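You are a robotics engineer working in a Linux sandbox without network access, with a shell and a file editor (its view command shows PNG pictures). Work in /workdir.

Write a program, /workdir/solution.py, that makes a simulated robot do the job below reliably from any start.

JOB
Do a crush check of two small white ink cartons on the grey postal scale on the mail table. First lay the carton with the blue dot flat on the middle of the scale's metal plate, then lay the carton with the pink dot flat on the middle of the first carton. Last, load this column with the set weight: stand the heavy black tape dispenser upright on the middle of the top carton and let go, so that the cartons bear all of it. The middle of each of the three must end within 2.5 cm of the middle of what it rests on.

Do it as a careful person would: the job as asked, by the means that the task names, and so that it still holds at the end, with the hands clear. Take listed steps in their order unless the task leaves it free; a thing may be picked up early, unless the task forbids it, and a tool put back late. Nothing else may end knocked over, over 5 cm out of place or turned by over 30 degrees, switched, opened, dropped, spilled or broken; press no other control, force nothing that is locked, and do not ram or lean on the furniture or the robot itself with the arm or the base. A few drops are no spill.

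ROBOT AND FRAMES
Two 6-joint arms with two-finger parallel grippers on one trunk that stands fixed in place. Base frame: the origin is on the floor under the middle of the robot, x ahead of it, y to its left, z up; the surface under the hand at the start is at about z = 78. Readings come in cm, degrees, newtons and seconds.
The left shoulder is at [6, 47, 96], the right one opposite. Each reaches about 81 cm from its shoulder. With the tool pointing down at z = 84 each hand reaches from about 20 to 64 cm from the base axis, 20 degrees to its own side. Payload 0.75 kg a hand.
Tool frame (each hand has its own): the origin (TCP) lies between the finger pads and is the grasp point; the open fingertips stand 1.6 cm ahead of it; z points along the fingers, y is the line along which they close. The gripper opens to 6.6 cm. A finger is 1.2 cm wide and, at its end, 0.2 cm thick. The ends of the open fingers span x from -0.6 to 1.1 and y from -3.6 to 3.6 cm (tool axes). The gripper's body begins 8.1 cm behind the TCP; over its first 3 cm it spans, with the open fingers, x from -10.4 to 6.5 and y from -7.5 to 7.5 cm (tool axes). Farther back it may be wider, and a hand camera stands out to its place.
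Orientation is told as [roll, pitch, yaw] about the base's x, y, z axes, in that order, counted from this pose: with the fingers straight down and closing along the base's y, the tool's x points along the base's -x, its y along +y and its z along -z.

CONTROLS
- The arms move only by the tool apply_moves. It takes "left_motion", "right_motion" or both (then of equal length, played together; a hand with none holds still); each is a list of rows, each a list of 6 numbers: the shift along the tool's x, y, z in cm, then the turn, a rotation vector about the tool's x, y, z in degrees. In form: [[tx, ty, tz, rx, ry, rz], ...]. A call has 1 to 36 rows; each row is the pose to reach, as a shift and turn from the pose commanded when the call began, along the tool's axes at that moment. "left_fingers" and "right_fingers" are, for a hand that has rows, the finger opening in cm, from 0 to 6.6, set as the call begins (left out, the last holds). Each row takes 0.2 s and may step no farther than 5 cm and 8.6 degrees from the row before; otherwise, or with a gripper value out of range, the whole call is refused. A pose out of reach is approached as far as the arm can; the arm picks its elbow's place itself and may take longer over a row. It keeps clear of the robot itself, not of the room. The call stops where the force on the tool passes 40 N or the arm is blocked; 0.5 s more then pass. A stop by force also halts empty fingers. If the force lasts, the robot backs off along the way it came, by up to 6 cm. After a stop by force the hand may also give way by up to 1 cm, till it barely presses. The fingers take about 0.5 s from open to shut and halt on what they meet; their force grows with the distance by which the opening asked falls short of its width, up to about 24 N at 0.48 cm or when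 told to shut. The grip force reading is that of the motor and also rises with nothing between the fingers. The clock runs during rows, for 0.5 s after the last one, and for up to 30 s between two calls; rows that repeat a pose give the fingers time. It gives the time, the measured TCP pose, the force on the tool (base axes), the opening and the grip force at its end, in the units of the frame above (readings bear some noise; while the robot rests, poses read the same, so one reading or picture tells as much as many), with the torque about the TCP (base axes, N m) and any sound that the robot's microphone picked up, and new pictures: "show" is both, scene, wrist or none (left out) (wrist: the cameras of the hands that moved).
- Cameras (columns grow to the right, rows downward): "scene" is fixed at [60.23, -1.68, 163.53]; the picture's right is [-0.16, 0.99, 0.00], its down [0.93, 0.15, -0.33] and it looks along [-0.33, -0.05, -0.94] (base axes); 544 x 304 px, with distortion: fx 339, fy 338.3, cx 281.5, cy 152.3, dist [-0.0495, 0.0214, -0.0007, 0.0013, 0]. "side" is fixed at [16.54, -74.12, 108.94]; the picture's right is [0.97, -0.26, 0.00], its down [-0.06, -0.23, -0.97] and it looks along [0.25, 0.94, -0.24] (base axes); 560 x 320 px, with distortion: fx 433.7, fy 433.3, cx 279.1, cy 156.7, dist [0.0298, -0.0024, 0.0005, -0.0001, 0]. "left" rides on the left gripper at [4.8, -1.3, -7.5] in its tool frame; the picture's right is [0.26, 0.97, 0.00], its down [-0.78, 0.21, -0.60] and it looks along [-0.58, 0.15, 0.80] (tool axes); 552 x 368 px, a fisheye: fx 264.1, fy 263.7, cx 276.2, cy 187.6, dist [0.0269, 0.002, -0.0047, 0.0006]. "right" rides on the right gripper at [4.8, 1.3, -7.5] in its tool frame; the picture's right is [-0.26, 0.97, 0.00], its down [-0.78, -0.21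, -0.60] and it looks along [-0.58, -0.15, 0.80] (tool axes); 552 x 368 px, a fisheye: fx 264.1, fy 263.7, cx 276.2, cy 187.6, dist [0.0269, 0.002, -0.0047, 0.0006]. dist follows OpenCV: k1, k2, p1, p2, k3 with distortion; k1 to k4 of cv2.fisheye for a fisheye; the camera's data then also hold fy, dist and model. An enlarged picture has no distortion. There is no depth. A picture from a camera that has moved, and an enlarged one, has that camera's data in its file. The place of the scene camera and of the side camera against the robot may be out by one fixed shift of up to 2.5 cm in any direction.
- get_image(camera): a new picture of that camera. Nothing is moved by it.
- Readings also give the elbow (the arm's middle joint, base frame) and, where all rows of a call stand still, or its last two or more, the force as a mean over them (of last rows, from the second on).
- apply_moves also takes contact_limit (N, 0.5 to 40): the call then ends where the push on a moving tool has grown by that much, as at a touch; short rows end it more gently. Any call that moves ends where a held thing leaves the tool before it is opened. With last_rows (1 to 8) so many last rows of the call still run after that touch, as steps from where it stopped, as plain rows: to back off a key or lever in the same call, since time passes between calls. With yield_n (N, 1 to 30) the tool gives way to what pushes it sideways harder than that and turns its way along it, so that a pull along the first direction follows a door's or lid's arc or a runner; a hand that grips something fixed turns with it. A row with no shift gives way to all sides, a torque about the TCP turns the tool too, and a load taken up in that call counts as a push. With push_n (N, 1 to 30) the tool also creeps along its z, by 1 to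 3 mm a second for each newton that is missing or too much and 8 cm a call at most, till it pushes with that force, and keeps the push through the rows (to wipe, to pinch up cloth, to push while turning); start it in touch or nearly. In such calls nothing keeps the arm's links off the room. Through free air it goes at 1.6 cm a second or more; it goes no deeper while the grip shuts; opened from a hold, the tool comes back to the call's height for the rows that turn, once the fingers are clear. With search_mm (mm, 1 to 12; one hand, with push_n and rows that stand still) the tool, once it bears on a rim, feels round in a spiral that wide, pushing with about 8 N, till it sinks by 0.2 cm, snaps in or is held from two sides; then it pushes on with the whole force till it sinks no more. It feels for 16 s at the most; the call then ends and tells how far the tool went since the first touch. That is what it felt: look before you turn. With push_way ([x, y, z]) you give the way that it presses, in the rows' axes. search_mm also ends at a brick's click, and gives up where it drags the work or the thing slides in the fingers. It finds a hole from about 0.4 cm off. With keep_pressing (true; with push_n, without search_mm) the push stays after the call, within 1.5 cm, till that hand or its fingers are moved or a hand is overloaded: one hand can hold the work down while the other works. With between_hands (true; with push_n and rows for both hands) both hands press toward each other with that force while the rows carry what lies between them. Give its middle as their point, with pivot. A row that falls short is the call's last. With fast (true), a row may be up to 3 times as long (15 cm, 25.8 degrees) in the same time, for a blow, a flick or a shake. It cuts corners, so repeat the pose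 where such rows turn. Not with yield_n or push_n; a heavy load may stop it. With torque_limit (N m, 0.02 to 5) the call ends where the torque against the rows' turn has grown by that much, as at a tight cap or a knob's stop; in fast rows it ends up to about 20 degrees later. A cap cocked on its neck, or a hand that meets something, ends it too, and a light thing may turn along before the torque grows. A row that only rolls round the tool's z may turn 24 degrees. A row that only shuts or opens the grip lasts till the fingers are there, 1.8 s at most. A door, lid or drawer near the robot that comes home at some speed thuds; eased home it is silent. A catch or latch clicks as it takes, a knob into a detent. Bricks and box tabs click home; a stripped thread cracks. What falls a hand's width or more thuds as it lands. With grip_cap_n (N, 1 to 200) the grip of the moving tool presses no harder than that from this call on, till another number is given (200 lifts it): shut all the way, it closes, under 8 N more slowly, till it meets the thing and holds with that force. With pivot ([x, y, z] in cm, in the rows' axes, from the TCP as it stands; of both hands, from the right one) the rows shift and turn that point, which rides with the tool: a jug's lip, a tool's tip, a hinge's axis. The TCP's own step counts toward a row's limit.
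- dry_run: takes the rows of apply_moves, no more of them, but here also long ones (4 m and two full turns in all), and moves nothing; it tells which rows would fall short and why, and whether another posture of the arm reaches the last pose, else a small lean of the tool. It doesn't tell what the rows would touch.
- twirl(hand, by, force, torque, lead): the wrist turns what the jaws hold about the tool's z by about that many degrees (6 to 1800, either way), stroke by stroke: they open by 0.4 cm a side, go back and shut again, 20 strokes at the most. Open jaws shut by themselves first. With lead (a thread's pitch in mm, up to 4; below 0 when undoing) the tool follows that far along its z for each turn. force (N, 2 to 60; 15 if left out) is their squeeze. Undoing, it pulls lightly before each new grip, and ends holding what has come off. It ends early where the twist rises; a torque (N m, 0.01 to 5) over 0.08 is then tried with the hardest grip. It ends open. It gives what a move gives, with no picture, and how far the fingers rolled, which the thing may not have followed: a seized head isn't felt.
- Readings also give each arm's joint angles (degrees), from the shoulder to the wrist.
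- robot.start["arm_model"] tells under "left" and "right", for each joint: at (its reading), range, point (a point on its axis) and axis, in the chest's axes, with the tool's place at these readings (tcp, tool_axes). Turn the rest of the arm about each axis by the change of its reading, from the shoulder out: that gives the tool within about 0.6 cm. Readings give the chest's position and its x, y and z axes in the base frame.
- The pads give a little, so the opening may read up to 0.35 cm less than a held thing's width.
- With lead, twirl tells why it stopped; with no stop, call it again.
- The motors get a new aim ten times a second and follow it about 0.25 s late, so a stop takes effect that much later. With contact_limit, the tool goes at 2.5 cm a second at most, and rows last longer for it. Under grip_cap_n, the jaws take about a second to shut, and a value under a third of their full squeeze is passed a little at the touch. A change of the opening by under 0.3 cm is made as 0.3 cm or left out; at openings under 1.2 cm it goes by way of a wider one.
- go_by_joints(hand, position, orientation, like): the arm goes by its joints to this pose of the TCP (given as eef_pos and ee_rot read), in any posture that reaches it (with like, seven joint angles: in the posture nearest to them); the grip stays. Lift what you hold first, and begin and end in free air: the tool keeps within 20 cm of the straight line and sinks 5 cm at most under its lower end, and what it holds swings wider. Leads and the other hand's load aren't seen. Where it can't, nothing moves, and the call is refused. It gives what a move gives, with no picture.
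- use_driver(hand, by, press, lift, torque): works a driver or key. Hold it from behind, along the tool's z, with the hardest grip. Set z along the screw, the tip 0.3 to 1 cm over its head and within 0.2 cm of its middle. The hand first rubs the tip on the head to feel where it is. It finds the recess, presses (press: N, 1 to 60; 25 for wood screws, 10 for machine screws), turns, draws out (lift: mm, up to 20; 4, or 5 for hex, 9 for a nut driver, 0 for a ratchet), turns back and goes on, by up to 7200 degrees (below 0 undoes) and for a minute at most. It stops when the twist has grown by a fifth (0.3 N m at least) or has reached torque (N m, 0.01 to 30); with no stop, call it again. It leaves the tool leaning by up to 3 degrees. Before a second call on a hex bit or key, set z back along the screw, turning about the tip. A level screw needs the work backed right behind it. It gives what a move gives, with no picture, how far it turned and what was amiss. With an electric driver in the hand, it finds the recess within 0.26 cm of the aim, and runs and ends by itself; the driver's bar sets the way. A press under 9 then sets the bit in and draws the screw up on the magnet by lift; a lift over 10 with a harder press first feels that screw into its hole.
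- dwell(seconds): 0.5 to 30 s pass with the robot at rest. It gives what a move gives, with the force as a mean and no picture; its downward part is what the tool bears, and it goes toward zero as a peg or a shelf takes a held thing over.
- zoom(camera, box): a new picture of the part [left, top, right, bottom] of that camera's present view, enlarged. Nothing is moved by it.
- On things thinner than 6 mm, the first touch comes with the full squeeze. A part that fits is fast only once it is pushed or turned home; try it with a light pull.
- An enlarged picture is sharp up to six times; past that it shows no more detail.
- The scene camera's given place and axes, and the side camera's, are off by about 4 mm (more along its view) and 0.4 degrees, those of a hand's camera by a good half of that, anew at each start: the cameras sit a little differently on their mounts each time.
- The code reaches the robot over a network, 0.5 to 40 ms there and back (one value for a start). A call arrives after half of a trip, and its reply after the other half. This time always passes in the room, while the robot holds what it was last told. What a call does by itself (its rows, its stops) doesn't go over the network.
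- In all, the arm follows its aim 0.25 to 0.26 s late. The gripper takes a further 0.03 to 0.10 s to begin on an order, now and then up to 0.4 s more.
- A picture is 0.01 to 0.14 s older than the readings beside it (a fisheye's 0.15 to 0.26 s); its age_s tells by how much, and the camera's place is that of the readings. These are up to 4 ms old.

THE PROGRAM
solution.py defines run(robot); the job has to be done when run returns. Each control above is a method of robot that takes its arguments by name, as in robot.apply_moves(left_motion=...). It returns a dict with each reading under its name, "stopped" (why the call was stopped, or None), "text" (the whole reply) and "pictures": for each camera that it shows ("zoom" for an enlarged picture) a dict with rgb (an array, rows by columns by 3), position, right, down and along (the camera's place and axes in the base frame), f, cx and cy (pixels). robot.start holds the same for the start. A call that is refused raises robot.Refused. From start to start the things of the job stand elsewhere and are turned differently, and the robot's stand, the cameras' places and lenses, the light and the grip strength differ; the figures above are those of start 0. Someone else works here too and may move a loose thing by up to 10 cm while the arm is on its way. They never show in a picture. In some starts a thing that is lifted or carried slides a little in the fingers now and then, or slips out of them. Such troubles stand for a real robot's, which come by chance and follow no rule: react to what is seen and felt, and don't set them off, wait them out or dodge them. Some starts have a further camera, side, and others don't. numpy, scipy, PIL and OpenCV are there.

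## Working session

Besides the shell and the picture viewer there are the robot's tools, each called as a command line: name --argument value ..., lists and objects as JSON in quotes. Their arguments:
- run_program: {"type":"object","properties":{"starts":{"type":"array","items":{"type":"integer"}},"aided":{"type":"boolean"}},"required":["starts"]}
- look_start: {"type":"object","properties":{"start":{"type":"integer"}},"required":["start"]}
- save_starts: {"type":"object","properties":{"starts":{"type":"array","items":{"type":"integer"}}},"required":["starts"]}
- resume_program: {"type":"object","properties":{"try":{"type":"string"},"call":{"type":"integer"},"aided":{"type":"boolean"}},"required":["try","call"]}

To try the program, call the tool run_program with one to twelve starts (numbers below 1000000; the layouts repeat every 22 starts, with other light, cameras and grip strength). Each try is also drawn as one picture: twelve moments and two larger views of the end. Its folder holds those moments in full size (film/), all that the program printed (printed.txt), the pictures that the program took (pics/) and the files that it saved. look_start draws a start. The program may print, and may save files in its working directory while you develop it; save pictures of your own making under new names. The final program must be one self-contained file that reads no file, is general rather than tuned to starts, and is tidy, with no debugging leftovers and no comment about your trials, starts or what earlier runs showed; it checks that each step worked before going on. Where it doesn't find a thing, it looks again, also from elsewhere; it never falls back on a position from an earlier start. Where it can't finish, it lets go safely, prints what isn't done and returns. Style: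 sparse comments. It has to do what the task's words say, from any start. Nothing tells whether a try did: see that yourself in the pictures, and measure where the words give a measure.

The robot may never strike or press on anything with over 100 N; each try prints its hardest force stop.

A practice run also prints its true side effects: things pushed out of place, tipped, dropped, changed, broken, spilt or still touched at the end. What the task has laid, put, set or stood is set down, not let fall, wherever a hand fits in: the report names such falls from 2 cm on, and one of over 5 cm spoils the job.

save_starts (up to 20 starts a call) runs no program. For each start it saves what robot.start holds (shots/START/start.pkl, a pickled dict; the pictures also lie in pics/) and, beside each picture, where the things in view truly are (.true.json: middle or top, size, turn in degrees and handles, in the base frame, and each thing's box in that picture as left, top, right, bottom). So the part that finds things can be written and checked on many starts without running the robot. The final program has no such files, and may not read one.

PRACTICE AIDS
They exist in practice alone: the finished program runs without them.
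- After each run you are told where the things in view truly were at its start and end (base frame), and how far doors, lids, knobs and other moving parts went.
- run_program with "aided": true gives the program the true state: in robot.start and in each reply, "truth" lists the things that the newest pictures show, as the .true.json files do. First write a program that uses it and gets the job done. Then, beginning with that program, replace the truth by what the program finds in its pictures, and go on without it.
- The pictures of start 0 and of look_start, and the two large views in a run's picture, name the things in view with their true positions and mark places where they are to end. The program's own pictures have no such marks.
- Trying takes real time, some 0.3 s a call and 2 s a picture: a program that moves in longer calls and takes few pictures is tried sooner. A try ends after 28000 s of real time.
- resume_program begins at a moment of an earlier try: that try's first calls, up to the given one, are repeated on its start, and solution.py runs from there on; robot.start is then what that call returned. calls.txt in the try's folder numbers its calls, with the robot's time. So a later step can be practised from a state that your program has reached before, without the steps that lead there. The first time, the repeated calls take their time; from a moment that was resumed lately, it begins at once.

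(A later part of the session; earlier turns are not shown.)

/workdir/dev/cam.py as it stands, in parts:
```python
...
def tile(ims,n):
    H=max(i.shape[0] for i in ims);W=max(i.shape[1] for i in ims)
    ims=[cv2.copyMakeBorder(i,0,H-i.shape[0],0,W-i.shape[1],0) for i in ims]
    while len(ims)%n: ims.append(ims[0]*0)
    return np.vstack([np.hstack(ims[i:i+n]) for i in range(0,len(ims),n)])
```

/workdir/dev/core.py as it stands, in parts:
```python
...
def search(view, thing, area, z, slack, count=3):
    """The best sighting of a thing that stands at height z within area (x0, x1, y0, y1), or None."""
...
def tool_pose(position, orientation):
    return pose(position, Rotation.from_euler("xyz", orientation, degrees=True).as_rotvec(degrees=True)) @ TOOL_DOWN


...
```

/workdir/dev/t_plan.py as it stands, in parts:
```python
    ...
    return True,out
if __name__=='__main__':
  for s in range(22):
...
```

```bash
cd /workdir/runs/008_start1; cut -c1-190 log.txt | head -120
```

```text
SURVEY
  #1 0.8s l 0r [ 33.53  11.48 103.31] F[-11.1  14.1  -7.9] o6.59 
  #2 4.4s l 15r [ 25.11  44.94 104.45] F[ 9.6 -2.9  3.9] o6.59 
  #3 5.2s r 0r [ 40.79 -20.54 100.05] F[-15.6 -10.1  -6.5] o6.59 
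  #4 8.5s r 14r [ 25.04 -45.02 104.48] F[11.8  3.1  5.1] o6.59 
  #5 zoom {'camera': 'scene', 'box': [74, 28, 293, 239]}
  #6 zoom {'camera': 'scene', 'box': [116, 78, 348, 304]}
  #7 zoom {'camera': 'scene', 'box': [164, 133, 407, 304]}
    search scale z78.0: (48.9,17.7,78.5 y0 t0.3) m1.00 r0.87 s0.61  TRUE(51.0,17.0,78.0 y0 t0)@7
    search scale z78.0: (49.0,17.7,79.0 y0 t0.1) m1.00 r0.95 s0.95  TRUE(51.0,17.0,78.0 y0 t0)@7
    search scale z78.0: (49.1,17.7,79.2 y0 t0.2) m1.00 r0.95 s0.96  TRUE(51.0,17.0,78.0 y0 t0)@7
    search blue carton z78.0: (37.8,-10.3,78.3 y90 t0.1) m0.88 r0.64 s1.00  TRUE(39.9,-10.4,78.0 y0 t0)@7
    search blue carton z82.4: None  TRUE(39.9,-10.4,78.0 y0 t0)@7
    search blue carton z78.0: (37.8,-10.5,78.1 y58 t0.1) m0.90 r0.50 s1.00  TRUE(39.9,-10.4,78.0 y0 t0)@7
    search blue carton z82.4: None  TRUE(39.9,-10.4,78.0 y0 t0)@7
    search blue carton z78.0: (38.1,-10.0,78.2 y6 t0.0) m0.90 r0.42 s1.00  TRUE(39.9,-10.4,78.0 y0 t0)@7
    search blue carton z82.4: None  TRUE(39.9,-10.4,78.0 y0 t0)@7
    search pink carton z78.0: (46.0,0.6,78.5 y0 t0.0) m1.00 r1.00 s1.00  TRUE(47.9,0.1,78.0 y0 t0)@7
    search pink carton z78.0: (46.0,0.6,78.5 y0 t0.1) m1.00 r1.00 s1.00  TRUE(47.9,0.1,78.0 y0 t0)@7
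    search pink carton z78.0: (46.0,0.7,78.7 y0 t0.1) m1.00 r1.00 s1.00  TRUE(47.9,0.1,78.0 y0 t0)@7
    search tape dispenser z78.0: (35.1,-21.0,78.2 y-1 t0.3) m0.98 r0.55 s1.00  TRUE(37.1,-21.3,78.0 y0 t0)@7
    search tape dispenser z82.4: (37.1,17.1,82.4 y87 t0.2) m0.63 r0.61 s0.73  TRUE(37.1,-21.3,78.0 y0 t0)@7
    search tape dispenser z80.4: (39.7,-2.9,80.4 y5 t0.0) m0.36 r0.31 s1.00  TRUE(37.1,-21.3,78.0 y0 t0)@7
    search tape dispenser z78.0: (36.5,-21.5,77.8 y179 t0.3) m0.71 r0.60 s1.00  TRUE(37.1,-21.3,78.0 y0 t0)@7
    search tape dispenser z82.4: (37.1,16.0,82.8 y91 t0.6) m0.64 r0.60 s1.00  TRUE(37.1,-21.3,78.0 y0 t0)@7
    search tape dispenser z80.4: (39.3,-3.6,80.4 y-180 t0.1) m0.30 r0.33 s1.00  TRUE(37.1,-21.3,78.0 y0 t0)@7
    search tape dispenser z78.0: (51.9,-26.4,77.9 y-84 t0.2) m1.00 r0.14 s0.58  TRUE(37.1,-21.3,78.0 y0 t0)@7
    search tape dispenser z82.4: (37.2,16.0,82.8 y90 t0.6) m0.51 r0.69 s1.00  TRUE(37.1,-21.3,78.0 y0 t0)@7
    search tape dispenser z80.4: None  TRUE(37.1,-21.3,78.0 y0 t0)@7
  #8 20.5s l 20r [32.12  0.66 99.45] F[-12.7  20.1  -5.5] o6.59 
  #9 get_image {'camera': 'left'}
    search blue carton z78.0: (24.5,9.4,77.8 y82 t0.4) m0.51 r0.68 s0.60  TRUE(39.9,-10.4,78.0 y0 t0)@9
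    search blue carton z82.4: None  TRUE(39.9,-10.4,78.0 y0 t0)@9
    search blue carton z80.4: (38.9,7.6,81.0 y133 t1.3) m0.45 r0.43 s0.93  TRUE(39.9,-10.4,78.0 y0 t0)@9
    search tape dispenser z78.0: (35.4,-20.4,79.3 y-2 t0.3) m0.81 r0.41 s0.44  TRUE(37.1,-21.3,78.0 y0 t0)@9
    search tape dispenser z82.4: (37.7,20.1,82.2 y-78 t2.2) m0.39 r0.47 s0.62  TRUE(37.1,-21.3,78.0 y0 t0)@9
    search tape dispenser z80.4: (39.8,3.3,80.0 y178 t4.0) m0.44 r0.25 s1.00  TRUE(37.1,-21.3,78.0 y0 t0)@9
  #10 26.8s l 18r [ 25.15  45.09 104.59] F[ 9.9 -3.3  3.6] o6.59 
  #11 30.4s r 15r [ 32.38 -19.89  99.99] F[2.7 2.  7.2] o6.59 
  #12 get_image {'camera': 'right'}
    search blue carton z78.0: (36.6,-17.9,76.3 y37 t0.9) m0.44 r0.53 s1.00  TRUE(39.9,-10.4,78.0 y0 t0)@12
    search blue carton z82.4: None  TRUE(39.9,-10.4,78.0 y0 t0)@12
    search blue carton z80.4: None  TRUE(39.9,-10.4,78.0 y0 t0)@12
    search tape dispenser z78.0: (37.5,-19.9,77.6 y-0 t3.1) m0.86 r0.94 s1.00  TRUE(37.1,-21.3,78.0 y0 t0)@12
    search tape dispenser z82.4: None  TRUE(37.1,-21.3,78.0 y0 t0)@12
    search tape dispenser z80.4: (37.8,1.8,79.0 y5 t0.9) m0.51 r0.18 s0.58  TRUE(37.1,-21.3,78.0 y0 t0)@12
  #13 34.6s r 11r [42.1  -8.2  99.93] F[-21.  -22.  -10.8] o6.59 
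  #14 get_image {'camera': 'right'}
    search blue carton z78.0: (40.2,-9.0,77.7 y-0 t2.0) m0.73 r1.00 s1.00  TRUE(39.9,-10.4,78.0 y0 t0)@14
    search blue carton z82.4: None  TRUE(39.9,-10.4,78.0 y0 t0)@14
    search blue carton z80.4: (43.1,8.4,79.3 y160 t2.1) m0.39 r0.68 s0.61  TRUE(39.9,-10.4,78.0 y0 t0)@14
FIND_PLATE
  #15 38.8s r 17r [ 25.25 -45.02 104.73] F[11.7  2.6  5.9] o6.59 
  #16 42.8s l 17r [36.44 17.6  96.17] F[ 2.2 -0.6  6.3] o6.59 
  #17 get_image {'camera': 'left'}
    search scale z78.0: (25.5,16.8,78.7 y180 t2.3) m0.64 r0.66 s0.71  TRUE(51.0,17.0,78.0 y0 t0)@17
PRINT the scale is not where it seemed to be
RECOVER
  #18 45.6s l 9r [ 36.53  17.43 101.56] F[ 1.3 -0.7 -7.6] o6.59 
SURVEY
  #19 48.9s l 14r [ 25.1   44.99 104.9 ] F[ 9.8 -2.7  3.2] o6.59 
  #20 zoom {'camera': 'scene', 'box': [74, 28, 293, 239]}
  #21 zoom {'camera': 'scene', 'box': [116, 78, 348, 304]}
  #22 zoom {'camera': 'scene', 'box': [164, 133, 407, 304]}
    search scale z78.0: (48.9,17.7,78.5 y0 t0.3) m1.00 r0.83 s0.61  TRUE(51.0,17.0,78.0 y0 t0)@22
    search scale z78.0: (49.0,17.7,79.0 y0 t0.1) m1.00 r0.94 s0.95  TRUE(51.0,17.0,78.0 y0 t0)@22
    search scale z78.0: (49.1,17.7,79.2 y0 t0.2) m1.00 r0.95 s0.96  TRUE(51.0,17.0,78.0 y0 t0)@22
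    search blue carton z78.0: (37.8,-10.3,78.2 y90 t0.1) m0.88 r0.57 s1.00  TRUE(39.9,-10.4,78.0 y0 t0)@22
    search blue carton z80.4: None  TRUE(39.9,-10.4,78.0 y0 t0)@22
    search blue carton z82.4: None  TRUE(39.9,-10.4,78.0 y0 t0)@22
    search blue carton z78.0: (37.8,-10.4,78.0 y62 t0.0) m0.90 r0.43 s1.00  TRUE(39.9,-10.4,78.0 y0 t0)@22
    search blue carton z80.4: None  TRUE(39.9,-10.4,78.0 y0 t0)@22
    search blue carton z82.4: None  TRUE(39.9,-10.4,78.0 y0 t0)@22
    search blue carton z78.0: (38.0,-9.8,78.2 y92 t0.0) m0.88 r0.51 s1.00  TRUE(39.9,-10.4,78.0 y0 t0)@22
    search blue carton z80.4: None  TRUE(39.9,-10.4,78.0 y0 t0)@22
    search blue carton z82.4: None  TRUE(39.9,-10.4,78.0 y0 t0)@22
    search pink carton z78.0: (46.0,0.6,78.6 y-0 t0.0) m1.00 r1.00 s1.00  TRUE(47.9,0.1,78.0 y0 t0)@22
    search pink carton z78.0: (46.0,0.6,78.5 y0 t0.1) m1.00 r1.00 s1.00  TRUE(47.9,0.1,78.0 y0 t0)@22
    search pink carton z78.0: (46.0,0.7,78.7 y0 t0.1) m1.00 r1.00 s1.00  TRUE(47.9,0.1,78.0 y0 t0)@22
    search tape dispenser z78.0: (36.1,-21.1,77.9 y-1 t0.2) m0.91 r0.51 s1.00  TRUE(37.1,-21.3,78.0 y0 t0)@22
    search tape dispenser z80.4: (37.3,-14.3,80.4 y-3 t0.0) m0.48 r0.33 s1.00  TRUE(37.1,-21.3,78.0 y0 t0)@22
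    search tape dispenser z80.4: (46.9,6.7,80.4 y3 t0.0) m0.47 r0.29 s0.89  TRUE(37.1,-21.3,78.0 y0 t0)@22
    search tape dispenser z82.4: (37.1,17.1,82.4 y87 t0.2) m0.65 r0.61 s0.73  TRUE(37.1,-21.3,78.0 y0 t0)@22
    search tape dispenser z78.0: (36.3,-21.0,78.0 y-1 t0.1) m0.88 r0.45 s1.00  TRUE(37.1,-21.3,78.0 y0 t0)@22
    search tape dispenser z80.4: (36.3,-15.3,80.6 y178 t0.1) m0.52 r0.51 s1.00  TRUE(37.1,-21.3,78.0 y0 t0)@22
    search tape dispenser z80.4: (45.5,6.8,80.5 y-179 t0.2) m0.34 r0.30 s1.00  TRUE(37.1,-21.3,78.0 y0 t0)@22
    search tape dispenser z82.4: (37.1,16.4,82.6 y-90 t0.5) m0.61 r0.51 s1.00  TRUE(37.1,-21.3,78.0 y0 t0)@22
    search tape dispenser z78.0: (36.9,18.1,78.1 y-90 t0.4) m0.54 r0.85 s1.00  TRUE(37.1,-21.3,78.0 y0 t0)@22
    search tape dispenser z80.4: None  TRUE(37.1,-21.3,78.0 y0 t0)@22
    search tape dispenser z80.4: None  TRUE(37.1,-21.3,78.0 y0 t0)@22
    search tape dispenser z82.4: (37.2,16.0,82.8 y90 t0.6) m0.49 r0.70 s1.00  TRUE(37.1,-21.3,78.0 y0 t0)@22
  #23 62.3s l 20r [ 31.98   0.67 100.35] F[-11.9  20.8  -6.7] o6.59 
  #24 get_image {'camera': 'left'}
    search blue carton z78.0: (37.3,36.4,78.8 y88 t1.3) m0.63 r0.71 s1.00  TRUE(39.9,-10.4,78.0 y0 t0)@24
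    search blue carton z80.4: (39.5,7.7,79.9 y135 t0.4) m0.41 r0.49 s0.96  TRUE(39.9,-10.4,78.0 y0 t0)@24
    search blue carton z82.4: None  TRUE(39.9,-10.4,78.0 y0 t0)@24
    search tape dispenser z78.0: (35.2,-19.7,79.8 y-1 t2.2) m0.88 r0.49 s0.43  TRUE(37.1,-21.3,78.0 y0 t0)@24
    search tape dispenser z80.4: (32.2,-12.6,80.1 y-172 t2.7) m0.34 r0.32 s0.70  TRUE(37.1,-21.3,78.0 y0 t0)@24
    search tape dispenser z80.4: (38.8,3.3,80.7 y-2 t2.4) m0.37 r0.30 s1.00  TRUE(37.1,-21.3,78.0 y0 t0)@24
    search tape dispenser z82.4: (38.0,20.1,82.2 y-79 t1.5) m0.54 r0.47 s0.62  TRUE(37.1,-21.3,78.0 y0 t0)@24
  #25 69.3s l 18r [ 25.25  44.99 104.54] F[10.2 -2.8  3.4] o6.59 
  #26 72.8s r 15r [ 32.39 -19.8  100.3 ] F[2.5 1.6 8.3] o6.59 
  #27 get_image {'camera': 'right'}
    search blue carton z78.0: None  TRUE(39.9,-10.4,78.0 y0 t0)@27
    search blue carton z80.4: None  TRUE(39.9,-10.4,78.0 y0 t0)@27
    search blue carton z82.4: None  TRUE(39.9,-10.4,78.0 y0 t0)@27
    search tape dispenser z78.0: (37.5,-19.9,77.6 y0 t3.3) m0.81 r0.94 s1.00  TRUE(37.1,-21.3,78.0 y0 t0)@27
    search tape dispenser z80.4: (32.7,-10.8,79.7 y152 t1.8) m0.25 r0.25 s0.68  TRUE(37.1,-21.3,78.0 y0 t0)@27
    search tape dispenser z80.4: (38.9,0.9,79.9 y-1 t0.7) m0.57 r0.28 s0.48  TRUE(37.1,-21.3,78.0 y0 t0)@27
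    search tape dispenser z82.4: (40.2,10.2,82.2 y-90 t0.6) m0.25 r0.62 s0.24  TRUE(37.1,-21.3,78.0 y0 t0)@27
  #28 77.3s r 11r [ 42.23  -7.98 100.59] F[-20.8 -23.5 -11.6] o6.59 
  #29 get_image {'camera': 'right'}
    search blue carton z78.0: (40.2,-8.9,77.6 y0 t1.8) m0.77 r1.00 s0.91  TRUE(39.9,-10.4,78.0 y0 t0)@29
    search blue carton z80.4: (45.0,7.5,80.2 y86 t0.3) m0.46 r0.57 s0.52  TRUE(39.9,-10.4,78.0 y0 t0)@29
    search blue carton z82.4: (43.8,6.1,81.4 y151 t0.3) m0.41 r0.59 s0.58  TRUE(39.9,-10.4,78.0 y0 t0)@29
FIND_PLATE
  #30 81.6s r 17r [ 25.29 -44.89 104.53] F[10.6  2.7  4.6] o6.59 
  #31 85.5s l 17r [36.52 17.45 96.7 ] F[ 1.8 -0.4  6.3] o6.59 
  #32 get_image {'camera': 'left'}
    search scale z78.0: (50.1,16.8,78.4 y0 t1.5) m0.64 r0.74 s0.85  TRUE(51.0,17.0,78.0 y0 t0)@32
```

```bash
cd /workdir/runs/008_start1; grep -n "PRINT\|^[A-Z_]*$" log.txt | tail -32 | tr '\n' ' '; echo; awk '/^APPROACH/{f=1} f' log.txt | cut -c1-170 | sed 's/ carton//; s/TRUE/T/' | grep -v "None" | head -150
```

```text
178:FIND_PLATE 183:PRINT the scale is not where it seemed to be 184:RECOVER 186:SURVEY 242:FIND_PLATE 247:PRINT the scale is not where it seemed to be 248:RECOVER 250:SURVEY 304:FIND_PLATE 310:APPROACH 322:PRINT relay: blue carton, right hand 323:TAKE 324:LINE_UP 337:SET_DOWN 366:APPROACH 377:PRINT stack: blue carton, left hand 378:TAKE 379:LINE_UP 392:SET_DOWN 417:APPROACH 429:PRINT stack: pink carton, left hand 430:TAKE 431:LINE_UP 444:SET_DOWN 472:APPROACH 483:PRINT relay: tape dispenser, right hand 484:TAKE 485:LINE_UP 501:SET_DOWN 516:PRINT the right arm stopped: stopped in row 5 (right hand): the force on the tool passed its limit at 40 N (the readings are from after the stop); the commanded pose is now the measured one 517:RECOVER 533: 
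APPROACH
plan relay blue right x0.0 z0.6 p20 h0 c1.8 from (42.0,-9.6,78.0 y-0 t0.0) to (35.8,-7.0,78.0 y90 t0.0)
  #78 217.6s l 15r [ 25.49  44.99 104.53] F[10.7 -1.6  3.5] o6.59 
  #79 222.9s r 24r [41.76 -9.62 88.19] F[3.  3.1 6.2] o6.59 
  #80 get_image {'camera': 'right'}
    search blue z78.0: (39.6,-9.3,78.0 y0 t1.5) m1.00 r0.98 s0.60  T(39.9,-10.4,78.0 y0 t0)@80
    error right [-1.42  0.33 -0.21] -> (39.6,-9.6,78.0 y-0 t0.0) mount [-0.04 -0.01 -0.06] 1.00
    fit pink: (47.8,0.3,77.8 y1 t0.3) m0.13 r0.72 s0.55  T(47.9,0.1,78.0 y0 t0)@80
    search pink z78.0: (47.4,0.9,78.5 y1 t0.3) m1.00 r0.88 s0.55  T(47.9,0.1,78.0 y0 t0)@80
    fit tape dispenser: (38.8,-20.0,77.8 y0 t0.1) m0.71 r0.38 s0.59  T(37.1,-21.3,78.0 y0 t0)@80
    search tape dispenser z78.0: (36.5,-20.0,78.2 y1 t0.7) m0.76 r0.52 s0.71  T(37.1,-21.3,78.0 y0 t0)@80
plan relay blue right x0.0 z0.6 p20 h0 c1.8 from (39.6,-9.6,78.0 y-0 t0.0) to (35.8,-7.0,78.0 y90 t0.0)
PRINT relay: blue, right hand
TAKE
LINE_UP
  #81 226.2s r 7r [39.42 -9.5  83.15] F[2.6 4.3 6.5] o6.59 
  #82 zoom {'camera': 'right', 'box': [139, 0, 414, 210]}
    fit blue: (39.4,-9.6,78.1 y0 t1.0) m1.00 r0.95 s1.00  T(39.9,-10.4,78.0 y0 t0)@82
    error right [-2.27  0.77 -0.65] -> (39.4,-9.7,78.1 y-0 t0.0) mount [-0.04 -0.01 -0.06] 1.00
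  #83 227.4s r 3r [39.05 -9.83 82.46] F[ 9.2 12.2 -1.8] o6.59 
  #84 228.8s r 4r [39.09 -9.71 82.92] F[10.8 14.4 -4.3] o6.59 
  #85 230.1s r 4r [39.17 -9.71 82.55] F[1.4 4.1 5.8] o6.59 
  #86 231.6s r 5r [39.19 -9.64 81.27] F[2.5 4.4 5.7] o6.59 
  #87 233.0s r 4r [39.17 -9.78 80.14] F[-1.7  0.1  5.2] o6.59 
  fingers 0
  #88 234.9s r 5r [39.18 -9.79 80.07] F[-1.  -1.3  5.2] o5.78 
  #89 236.4s r 5r [39.17 -9.9  81.02] F[-0.9 -3.1 -9. ] o5.78 
SET_DOWN
  #90 243.0s r 30r [35.95 -7.11 83.25] F[1.7 1.6 4.2] o5.78 
  #91 get_image {'camera': 'right'}
    held before [0.48 0.13 1.98]
    fit blue: (35.8,-6.8,81.2 y91 t1.6) m0.77 r0.88 s0.84  T(36.0,-7.4,81.0 y92 t1)@91
    fit blue: (35.8,-6.8,81.2 y91 t1.5) m0.77 r0.90 s0.84  T(36.0,-7.4,81.0 y92 t1)@91
    fit blue: (35.9,-7.3,81.3 y89 t14.5) m0.35 r0.65 s0.80  T(36.0,-7.4,81.0 y92 t1)@91
    fit blue: (35.7,-7.1,81.4 y92 t5.4) m0.58 r0.67 s0.84  T(36.0,-7.4,81.0 y92 t1)@91
    fit blue: (35.5,-7.5,81.1 y94 t20.2) m0.52 r0.61 s0.78  T(36.0,-7.4,81.0 y92 t1)@91
    fit blue: (35.9,-5.8,81.2 y89 t29.7) m0.26 r0.57 s0.85  T(36.0,-7.4,81.0 y92 t1)@91
    held after [0.37 0.18 2.05] [-1.43 -0.71  0.17]
  #92 244.8s r 6r [35.95 -7.33 81.28] F[1.4 0.6 5.2] o5.78 
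  #93 246.0s r 3r [35.9  -7.29 80.88] F[3.6 3.8 5.2] o5.78 
  #94 247.1s r 3r [35.9  -7.33 80.52] F[1.9 2.2 5.2] o5.78 
  #95 248.2s r 3r [35.93 -7.28 80.23] F[0.6 2.  6.1] o5.78 
  #96 249.3s r 3r [36.08 -7.09 80.25] F[-11.4 -13.    6.4] o5.78 
    touch True 0.19 miss [-0.27 -0.15 -0.1 ] lag [[-0.1, -2.4, -0.7, -0.2, -0.5, -0.2], [0.2, -0.3, 0.2, 0.3, 0.1, -0.1]]
  #97 250.1s r 1r [36.1  -7.08 80.27] F[-1.6 -2.2 -2.9] o5.78 
  fingers 6.6
  #98 251.6s r 5r [36.13 -7.04 80.29] F[ 4.9  7.3 -0.8] o6.59 
  #99 253.9s r 9r [36.16 -7.02 83.18] F[-1.6 -1.7 -9.5] o6.59 
  #100 255.7s r 6r [35.69 -7.38 88.02] F[ 5.1  7.4 -7. ] o6.59 
  #101 get_image {'camera': 'right'}
    search blue z78.0: (36.1,-6.7,78.1 y89 t1.5) m1.00 r0.89 s0.84  T(36.2,-7.3,78.0 y91 t0)@101
    error right [-1.11  1.68 -0.05] -> (36.0,-6.5,78.1 y90 t0.0) mount [-0.04 -0.01 -0.06] 1.00
    fit pink: (47.2,0.6,78.3 y-1 t0.4) m0.00 r0.88 s0.39  T(47.9,0.1,78.0 y0 t0)@101
    fit tape dispenser: (39.3,-20.6,78.0 y0 t0.0) m0.00 r0.00 s0.00  T(37.1,-21.3,78.0 y0 t0)@101
    search tape dispenser z78.0: (28.7,-9.6,77.9 y62 t0.2) m0.44 r0.24 s0.55  T(37.1,-21.3,78.0 y0 t0)@101
APPROACH
plan stack blue left x0.0 z0.6 p20 h180 c0.0 from (36.0,-6.5,78.1 y90 t0.0) to (50.8,17.0,82.2 y146 t0.0)
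  #102 261.5s r 24r [ 25.15 -45.1  105.08] F[10.1  2.   3.5] o6.59 
  #103 267.4s l 27r [35.94 -6.36 88.12] F[-12.7  18.2   1.2] o6.59 
  #104 get_image {'camera': 'left'}
    search blue z78.0: (36.5,-7.1,78.2 y90 t0.1) m1.00 r1.00 s0.87  T(36.2,-7.3,78.0 y91 t0)@104
    error left [ 1.25 -2.28  0.28] -> (36.5,-7.1,78.1 y90 t0.0) mount [-0.14  0.16  0.35] 0.98
    fit pink: (48.2,0.3,78.5 y-1 t0.2) m1.00 r1.00 s0.51  T(47.9,0.1,78.0 y0 t0)@104
    fit tape dispenser: (39.8,-20.4,78.1 y-1 t0.0) m0.49 r0.47 s0.86  T(37.1,-21.3,78.0 y0 t0)@104
    search tape dispenser z78.0: (29.9,-21.3,77.8 y89 t0.1) m0.59 r0.23 s0.50  T(37.1,-21.3,78.0 y0 t0)@104
plan stack blue left x0.0 z0.6 p20 h180 c0.1 from (36.5,-7.1,78.1 y90 t0.0) to (50.8,17.0,82.2 y146 t0.0)
PRINT stack: blue, left hand
TAKE
LINE_UP
  #105 270.1s l 7r [36.56 -7.16 83.5 ] F[ 2.2 -4.   5. ] o6.59 
  #106 zoom {'camera': 'left', 'box': [137, 0, 414, 209]}
    fit blue: (36.5,-7.1,78.2 y90 t0.6) m1.00 r0.97 s1.00  T(36.2,-7.3,78.0 y91 t0)@106
    error left [ 1.14 -1.7  -0.29] -> (36.4,-7.1,78.2 y90 t0.0) mount [-0.14  0.16  0.35] 0.98
  #107 271.3s l 3r [36.47 -6.72 82.62] F[ 10.5 -13.7  -1.2] o6.59 
  #108 272.7s l 4r [36.45 -6.86 83.07] F[  6.5 -10.3  -3.1] o6.59 
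  #109 274.0s l 4r [36.37 -6.91 82.52] F[ 2.1 -3.6  4.7] o6.59 
  #110 275.3s l 4r [36.36 -6.94 81.37] F[ 2.  -1.5  4.7] o6.59 
  #111 276.6s l 4r [36.35 -6.92 80.3 ] F[ 2.6 -3.3  4.8] o6.59 
  fingers 0
  #112 278.4s l 5r [36.36 -6.94 80.24] F[-2.8  1.5  5.1] o5.78 
  #113 279.9s l 5r [36.15 -6.69 80.38] F[-3.5  3.3 -5.8] o5.78 
SET_DOWN
  #114 285.7s l 26r [50.59 17.23 87.03] F[12.4 -9.1 -4.8] o5.78 
  #115 get_image {'camera': 'left'}
    held before [0.56 0.07 2.04]
    fit blue: (50.8,17.1,84.5 y146 t0.2) m1.00 r0.94 s0.86  T(50.6,16.8,84.6 y147 t1)@115
    held after [0.65 0.02 2.46] [0.33 0.15 0.08]
    fit scale: (51.2,17.4,77.9 y-0 t0.2) m0.00 r1.00 s0.13  T(51.0,17.0,78.0 y0 t0)@115
  #116 287.3s l 5r [50.7  17.12 86.5 ] F[ 2.4 -1.2  5. ] o5.78 
  #117 288.6s l 4r [50.69 17.11 85.86] F[-1.1  1.2  3.7] o5.78 
  #118 289.8s l 3r [50.54 17.19 85.53] F[ 2.9 -0.4  5.5] o5.78 
  #119 290.9s l 3r [50.49 17.19 84.92] F[-9.3  7.6  3.1] o5.78 
  #120 292.0s l 3r [50.64 16.93 84.96] F[ 2.4 -1.3  4.6] o5.78 
  #121 293.1s l 3r [50.66 16.99 84.76] F[ 0.6 -2.3  7.7] o5.78 
  #122 294.2s l 3r [50.73 16.95 84.6 ] F[ 1.3 -2.4 11.8] o5.78 
    touch True -0.09 miss [-0.17 -0.08  0.15] lag [[-0.3, -2.0, -0.3, 0.0, -0.3, -0.1], [0.1, -0.5, 0.0, 0.3, 0.1, 0.1]]
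  #123 295.0s l 1r [50.73 16.95 84.62] F[ 2.1 -1.5  2.6] o5.78 
  fingers 6.6
  #124 297.1s l 5r [50.71 16.91 84.63] F[ 1.9 -2.   0.9] o6.59 
  #125 299.4s l 9r [50.58 17.09 86.86] F[-0.6 -0.3 -8.2] o6.59 
  #126 301.2s l 6r [50.63 17.13 92.71] F[ 9.  -5.1 -4.5] o6.59 
  #127 get_image {'camera': 'left'}
    search blue z82.2: (50.8,16.7,82.3 y145 t0.4) m1.00 r1.00 s0.79  T(50.7,16.4,82.3 y146 t0)@127
    error left [ 1.43 -2.02  0.37] -> (50.8,16.8,82.3 y146 t0.0) mount [-0.14  0.16  0.35] 0.98
    fit scale: (51.1,17.4,77.9 y-0 t0.1) m0.00 r0.93 s0.28  T(51.0,17.0,78.0 y0 t0)@127
    fit pink: (48.0,0.4,77.9 y-0 t0.5) m1.00 r0.99 s0.93  T(47.9,0.1,78.0 y0 t0)@127
APPROACH
plan stack pink left x0.0 z0.6 p20 h0 c1.4 from (48.0,0.4,77.9 y-0 t0.0) to (50.8,16.8,84.7 y-34 t0.0)
  #128 304.3s l 12r [47.11  1.13 88.19] F[-10.9  16.3   0.3] o6.59 
  #129 get_image {'camera': 'left'}
    search pink z78.0: (47.8,0.7,77.7 y179 t0.9) m1.00 r1.00 s0.82  T(47.9,0.1,78.0 y0 t0)@129
    error left [ 1.39 -2.92  0.59] -> (48.0,0.7,77.7 y-0 t0.0) mount [-0.14  0.16  0.35] 0.98
    fit scale: (50.9,17.5,78.0 y1 t0.9) m0.00 r0.83 s0.35  T(51.0,17.0,78.0 y0 t0)@129
    fit blue: (50.7,16.6,82.6 y146 t0.5) m1.00 r1.00 s0.40  T(50.7,16.4,82.3 y146 t0)@129
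    search blue z82.3: (47.2,12.9,82.8 y68 t0.4) m0.37 r0.42 s0.72  T(50.7,16.4,82.3 y146 t0)@129
    fit tape dispenser: (39.3,-20.6,78.0 y0 t0.0) m0.00 r0.00 s0.00  T(37.1,-21.3,78.0 y0 t0)@129
    search tape dispenser z78.0: (47.2,-14.2,78.1 y84 t0.1) m0.23 r0.14 s0.54  T(37.1,-21.3,78.0 y0 t0)@129
plan stack pink left x0.0 z0.6 p20 h0 c1.8 from (48.0,0.7,77.7 y-0 t0.0) to (50.8,16.8,84.7 y-34 t0.0)
PRINT stack: pink, left hand
TAKE
LINE_UP
  #130 306.9s l 7r [47.94  0.79 82.86] F[-1.4  1.8  5.3] o6.59 
  #131 zoom {'camera': 'left', 'box': [137, 0, 414, 209]}
    fit pink: (48.0,0.6,77.9 y-0 t0.7) m1.00 r0.96 s1.00  T(47.9,0.1,78.0 y0 t0)@131
    error left [ 1.61 -2.3   0.24] -> (47.9,0.6,77.9 y-0 t0.0) mount [-0.14  0.16  0.35] 0.98
  #132 308.1s l 3r [47.72  0.7  82.47] F[ 20.8 -25.6  -3.5] o6.59 
  #133 309.2s l 3r [47.72  0.65 82.98] F[ 19.8 -25.3  -3.1] o6.59 
  #134 310.5s l 4r [47.57  0.73 81.77] F[-15.1  20.8   1.4] o6.59 
  #135 311.9s l 4r [47.68  0.7  81.02] F[-15.5  18.4   3.3] o6.59 
  #136 313.2s l 4r [47.77  0.62 80.05] F[-6.8  7.4  3.6] o6.59 
  fingers 0
  #137 314.9s l 5r [47.76  0.6  80.03] F[-8.9 10.6  4.5] o5.78 
  #138 316.4s l 5r [47.95  0.29 81.76] F[  7.9 -10.   -6.8] o5.78 
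SET_DOWN
  #139 321.2s l 21r [50.75 16.82 90.52] F[13.7 -9.5 -2.8] o5.78 
  #140 get_image {'camera': 'left'}
    held before [0.59 0.03 2.11]
    fit pink: (51.0,16.6,88.3 y-34 t1.1) m1.00 r0.85 s0.86  T(50.8,16.4,88.3 y-34 t1)@140
    fit pink: (51.0,16.6,88.3 y-34 t1.1) m1.00 r0.85 s0.86  T(50.8,16.4,88.3 y-34 t1)@140
    fit pink: (51.5,16.4,88.3 y-35 t2.8) m0.15 r0.83 s0.85  T(50.8,16.4,88.3 y-34 t1)@140
    fit pink: (51.0,16.6,88.3 y-34 t1.1) m1.00 r0.85 s0.86  T(50.8,16.4,88.3 y-34 t1)@140
    fit pink: (49.8,17.3,88.9 y-34 t20.5) m0.19 r0.64 s0.76  T(50.8,16.4,88.3 y-34 t1)@140
    fit pink: (51.5,16.2,88.4 y-34 t23.1) m0.25 r0.55 s0.87  T(50.8,16.4,88.3 y-34 t1)@140
    held after [ 0.48 -0.01  2.15] [ 0.38 -0.55  0.28]
    fit scale: (51.3,17.4,77.9 y0 t0.6) m0.00 r0.97 s0.16  T(51.0,17.0,78.0 y0 t0)@140
  #141 323.3s l 7r [50.65 16.97 88.2 ] F[ 2.5 -0.8  6.3] o5.78 
  #142 324.5s l 3r [50.57 16.86 87.88] F[ 1.7 -0.2  5.7] o5.78 
  #143 325.6s l 3r [50.6  16.75 87.43] F[ 0.8 -0.3  4.7] o5.78 
  #144 326.7s l 3r [50.7  16.97 87.07] F[ 2.2 -2.4  4.7] o5.78 
  #145 327.8s l 3r [50.73 16.95 86.98] F[ 1.9 -2.   6.9] o5.78 
```

```bash
cd /workdir/runs/008_start1; python - <<'E'
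import sys; sys.path.insert(0,'/workdir/dev')
from cam import tile
import cv2,glob
fs=['005_zoom','006_zoom','009_left','012_right','014_right','017_left']
cv2.imwrite('/workdir/dev/m1.png',tile([cv2.imread(f'pics/{f}.png') for f in fs],3))
E
```

```text
[ WARN:0@0.010] global loadsave.cpp:275 findDecoder imread_('pics/005_zoom.png'): can't open/read file: check file path/integrity
[ WARN:0@0.015] global loadsave.cpp:275 findDecoder imread_('pics/009_left.png'): can't open/read file: check file path/integrity
[ WARN:0@0.016] global loadsave.cpp:275 findDecoder imread_('pics/012_right.png'): can't open/read file: check file path/integrity
[ WARN:0@0.016] global loadsave.cpp:275 findDecoder imread_('pics/014_right.png'): can't open/read file: check file path/integrity
[ WARN:0@0.016] global loadsave.cpp:275 findDecoder imread_('pics/017_left.png'): can't open/read file: check file path/integrity
Traceback (most recent call last):
  File "<stdin>", line 5, in <module>
  File "/workdir/dev/cam.py", line 32, in tile
    H=max(i.shape[0] for i in ims);W=max(i.shape[1] for i in ims)
  File "/workdir/dev/cam.py", line 32, in <genexpr>
    H=max(i.shape[0] for i in ims);W=max(i.shape[1] for i in ims)
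          ^^^^^^^
AttributeError: 'NoneType' object has no attribute 'shape'
```

View /workdir/dev/m1.png

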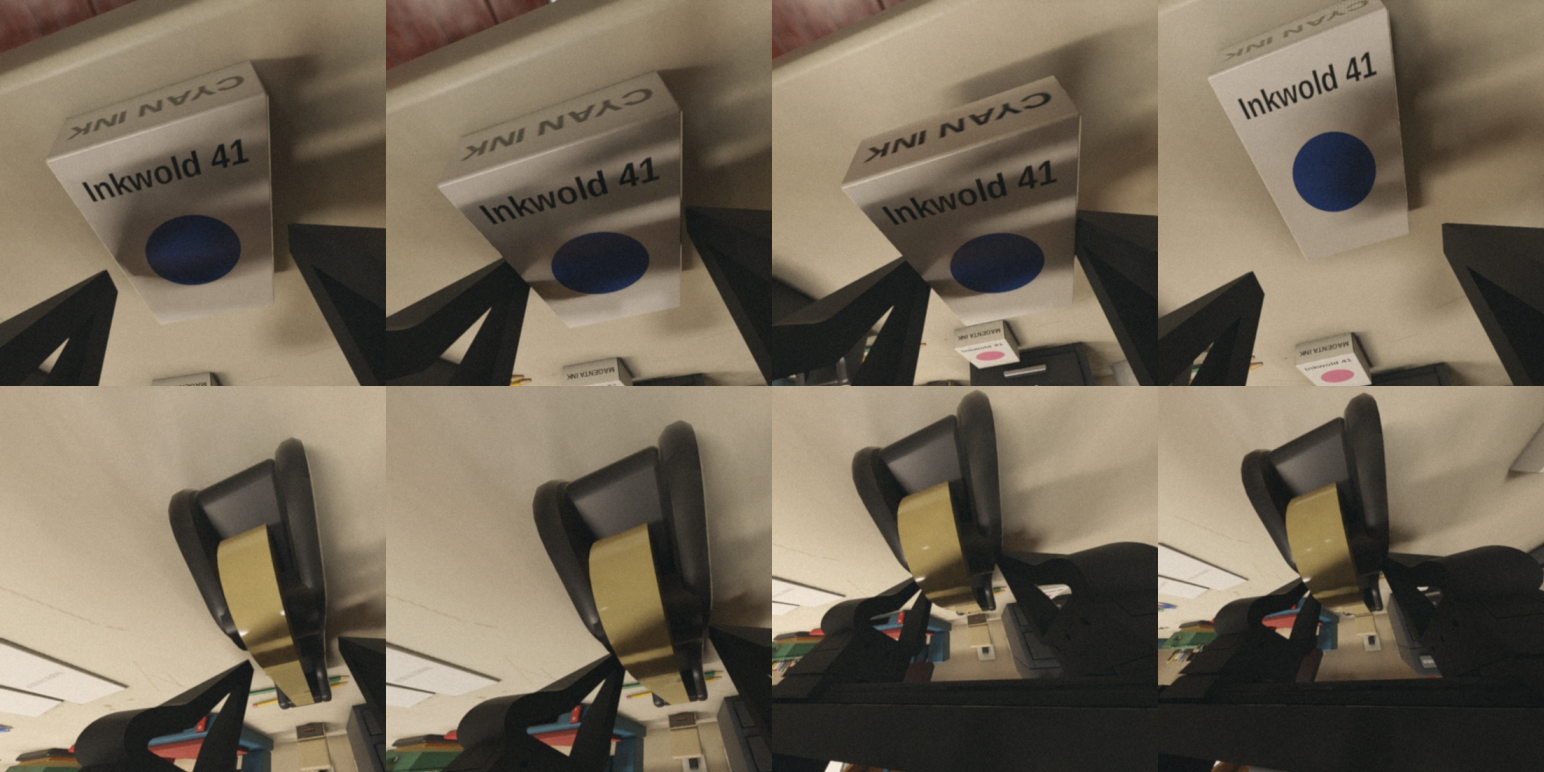

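```bash
cd /workdir/runs/008_start1; sed -n '483,517p' log.txt | cut -c1-170; tail -1 log.txt; ls pics/*.png | head -16 | tr '\n' ' '; head -18 calls.txt | tr '\n' ';'
cat > /workdir/dev/mp.py <<'E'
import sys,glob,cv2
from cam import tile
run=glob.glob(f'/workdir/runs/{int(sys.argv[1]):03d}_*')[0]
ims=[]
for n in sys.argv[3:]:
    f=sorted(glob.glob(f'{run}/pics/{int(n):03d}_*.png'))[0]; im=cv2.imread(f); k=min(1,520/im.shape[1],420/im.shape[0]); im=cv2.resize(im,None,fx=k,fy=k,interpolation=cv2.INTER_AREA); cv2.putText(im,n,(4,16),0,.5,(0,255,255),1); ims.append(im)
cv2.imwrite('/workdir/dev/m1.png',tile(ims,int(sys.argv[2])))
E
```

```text
PRINT relay: tape dispenser, right hand
TAKE
LINE_UP
  #155 348.7s r 7r [ 37.31 -20.77  86.4 ] F[3.  2.7 7.1] o6.59 
  #156 zoom {'camera': 'right', 'box': [91, 0, 414, 258]}
    fit tape dispenser: (36.7,-20.7,78.1 y-0 t0.8) m1.00 r0.96 s0.93  TRUE(37.1,-21.3,78.0 y0 t0)@156
    error right [-2.1   1.18 -0.32] -> (36.9,-20.7,78.1 y0 t0.0) mount [-0.04 -0.01 -0.06] 1.00
  #157 350.1s r 4r [ 37.17 -20.67  85.47] F[1.8 3.  6.7] o6.59 
  #158 351.4s r 4r [ 37.21 -20.85  84.35] F[3.4 3.1 6.5] o6.59 
  #159 352.6s r 3r [ 37.21 -20.8   84.23] F[-11.   -9.1   2.2] o6.59 
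  #160 353.7s r 3r [ 37.2  -20.65  84.31] F[-4.6 -2.8 -4.3] o6.59 
  #161 355.0s r 4r [ 37.32 -20.8   83.26] F[2.  3.3 5.3] o6.59 
  #162 356.1s r 3r [ 37.19 -20.64  83.28] F[ 6.   5.9 -2.7] o6.59 
  #163 357.5s r 4r [ 37.19 -20.63  82.27] F[2.6 3.3 6.4] o6.59 
  #164 358.8s r 4r [ 37.29 -20.66  81.14] F[2.9 4.3 6.3] o6.59 
  fingers 0
  #165 360.5s r 5r [ 37.3  -20.69  81.12] F[ 0.6  2.6 10.3] o5.78 
  #166 362.1s r 5r [ 36.94 -21.09  81.33] F[ -0.9   0.7 -17.6] o5.78 
SET_DOWN
  #167 366.2s r 18r [40.3  -1.33 83.96] F[-14.8 -25.7   0. ] o5.78 
  #168 get_image {'camera': 'right'}
    held before [ 1.05 -0.03  2.92]
    fit tape dispenser: (39.9,-1.8,80.8 y-0 t4.5) m0.30 r0.42 s0.72  TRUE(40.0,-2.1,78.0 y0 t0)@168
    fit tape dispenser: (40.5,-1.6,79.8 y1 t4.7) m0.35 r0.49 s0.73  TRUE(40.0,-2.1,78.0 y0 t0)@168
    fit tape dispenser: (39.3,-1.5,81.0 y-1 t11.6) m0.13 r0.38 s0.59  TRUE(40.0,-2.1,78.0 y0 t0)@168
    fit tape dispenser: (40.6,-2.0,80.8 y1 t16.8) m0.37 r0.39 s0.78  TRUE(40.0,-2.1,78.0 y0 t0)@168
    fit tape dispenser: (38.6,-1.3,81.2 y-0 t27.4) m0.11 r0.63 s0.39  TRUE(40.0,-2.1,78.0 y0 t0)@168
    fit tape dispenser: (42.0,-2.2,80.7 y3 t29.0) m0.46 r0.53 s0.87  TRUE(40.0,-2.1,78.0 y0 t0)@168
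    held after [ 1.05 -0.03  2.92] [-0. -0. -0.]
  #169 368.2s r 6r [40.42 -1.11 83.9 ] F[-0.2  0.4 25.8] o5.78 
  #170 369.8s r 5r [40.66 -0.73 83.54] F[ 0.  -0.7 31.4] o5.78 
  #171 371.3s r 5r [40.65 -0.75 83.51] F[-11.  -22.2  26.3] o5.78 
  #172 373.1s r 5r [40.61 -0.8  83.55] F[ -7.1 -10.   -1. ] o5.78 stopped in row 5 (right hand): the force on the tool passed its limit at 40 N (the readings are from aft
PRINT the right arm stopped: stopped in row 5 (right hand): the force on the tool passed its limit at 40 N (the readings are from after the stop); the commanded pose is n
RECOVER
real 818s
pics/000_left.png pics/000_right.png pics/000_scene.png pics/000_side.png pics/006_zoom.png pics/007_zoom.png pics/008_zoom.png pics/011_left.png pics/015_right.png pics/018_right.png pics/022_left.png pics/026_zoom.png pics/027_zoom.png pics/028_zoom.png pics/031_left.png pics/035_right.png 1 0.8 s go_by_joints;2 4.4 s apply_moves;3 5.2 s go_by_joints;4 8.5 s apply_moves;5 8.5 s zoom;6 8.5 s zoom;7 8.6 s zoom;8 20.5 s apply_moves;9 20.5 s get_image;10 26.8 s apply_moves;11 30.4 s apply_moves;12 30.4 s get_image;13 34.6 s apply_moves;14 34.6 s get_image;15 38.8 s apply_moves;16 42.8 s apply_moves;17 42.8 s get_image;18 45.6 s apply_moves;
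```

```bash
cd /workdir/dev; cat > mp.py <<'E'
import sys,glob,cv2,re
from cam import tile
def pictures(run):
    run=glob.glob(f'/workdir/runs/{int(run):03d}_*')[0]
    calls=[int(l.split()[0]) for l in open(run+'/calls.txt') if re.search('zoom|get_image',l)]
    files=sorted((f for f in glob.glob(run+'/pics/*.png') if not f.split('/')[-1].startswith('000')),key=lambda f:int(f.split('/')[-1].split('_')[0]))
    return run,dict(zip(calls,files))
if __name__=='__main__':
    ims=[]
    for a in sys.argv[2:]:
        r,n=a.split(':'); im=cv2.imread(pictures(r)[1][int(n)]); k=min(1,520/im.shape[1],400/im.shape[0]); im=cv2.resize(im,None,fx=k,fy=k,interpolation=cv2.INTER_AREA); cv2.putText(im,a,(4,16),0,.5,(0,255,255),1); ims.append(im)
    cv2.imwrite('/workdir/dev/m1.png',tile(ims,int(sys.argv[1])))
E
python mp.py 3 8:5 8:9 8:12 8:17 8:156 8:168
```

```text
(no output)
```

View /workdir/dev/m1.png

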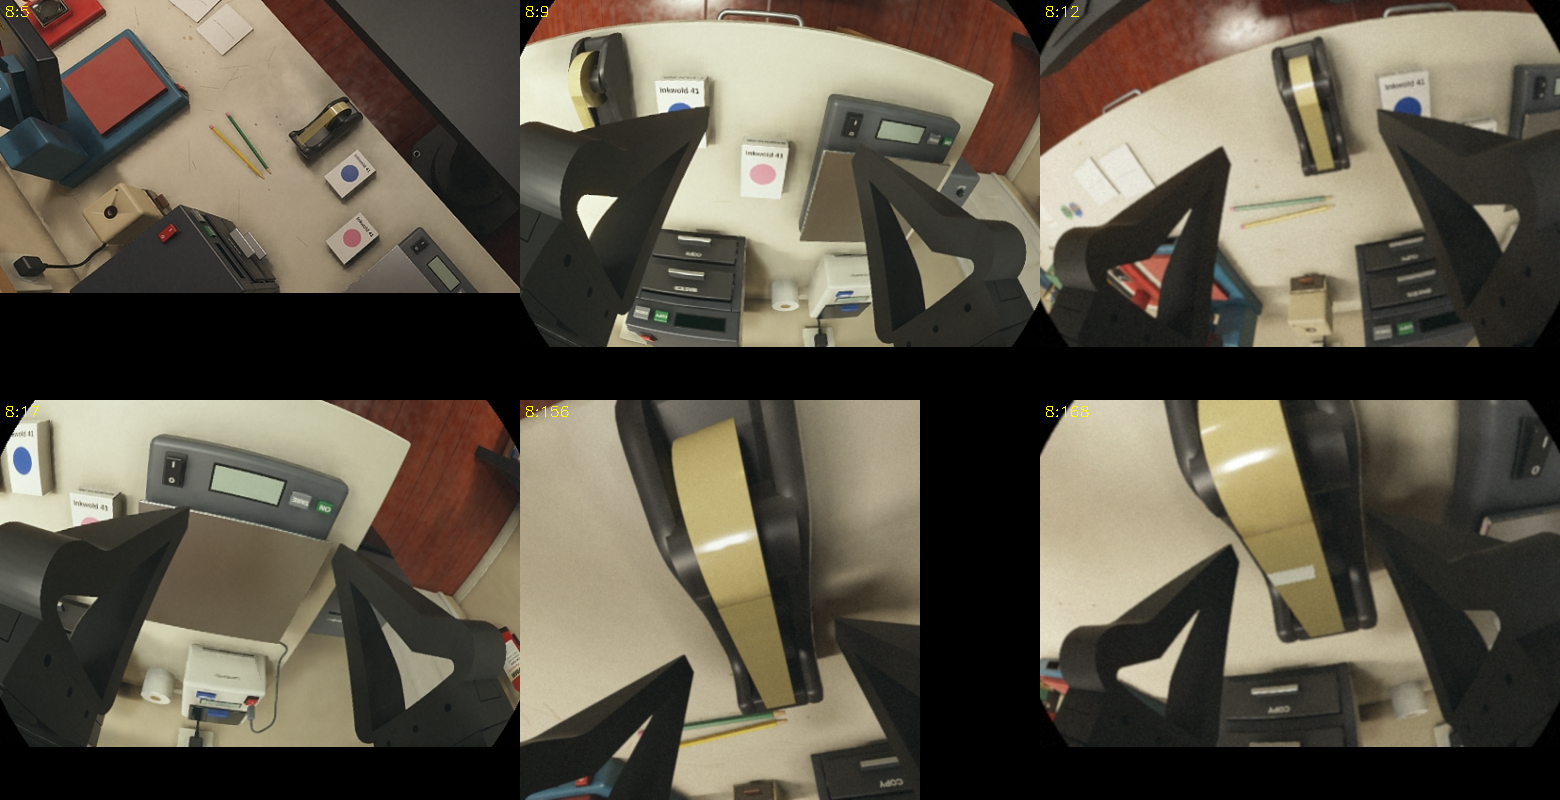

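```bash
cd /workdir; cat > solution.py <<'E'
import sys,time
sys.path.insert(0,'/workdir/dev')
from exp import *
def run(robot):
    robot.start.setdefault('arm_model',pickle.load(open('/workdir/shots/1/start.pkl','rb'))['arm_model'])
    def show(r):
        t0=time.time(); p=robot.get_image(camera='right')
        t=[t for t in p['truth'] if t['name']=='tape dispenser']
        print(r['time'],r['right_eef_pos'],r['right_ft_force'],r['right_opening'],r['right_grip_force'],r['stopped'],t and (t[0]['centre'],t[0]['tilt']),f'{time.time()-t0:.1f}s')
    print(list(robot.start.keys())[:40])
    show(robot.start)
    up_=np.array([0,0,1.])
    for i in range(7):
        T=tool_pose(robot.start['right_eef_pos'],robot.start['right_ee_rot'])
        d=T[:3,:3].T@up_
        t0=time.time(); r=robot.apply_moves(right_motion=[[*(d*s),0,0,0] for s in (0.5,1)]); print(f'{time.time()-t0:.1f}s',end=' '); show(r)
    t0=time.time(); r=robot.apply_moves(right_motion=[[0,s*0.5,0,0,0,0] for s in range(1,21)]); print(f'{time.time()-t0:.1f}s',end=' '); show(r)
    r=robot.dwell(seconds=5); show(r)
E
```

```text
(no output)
```

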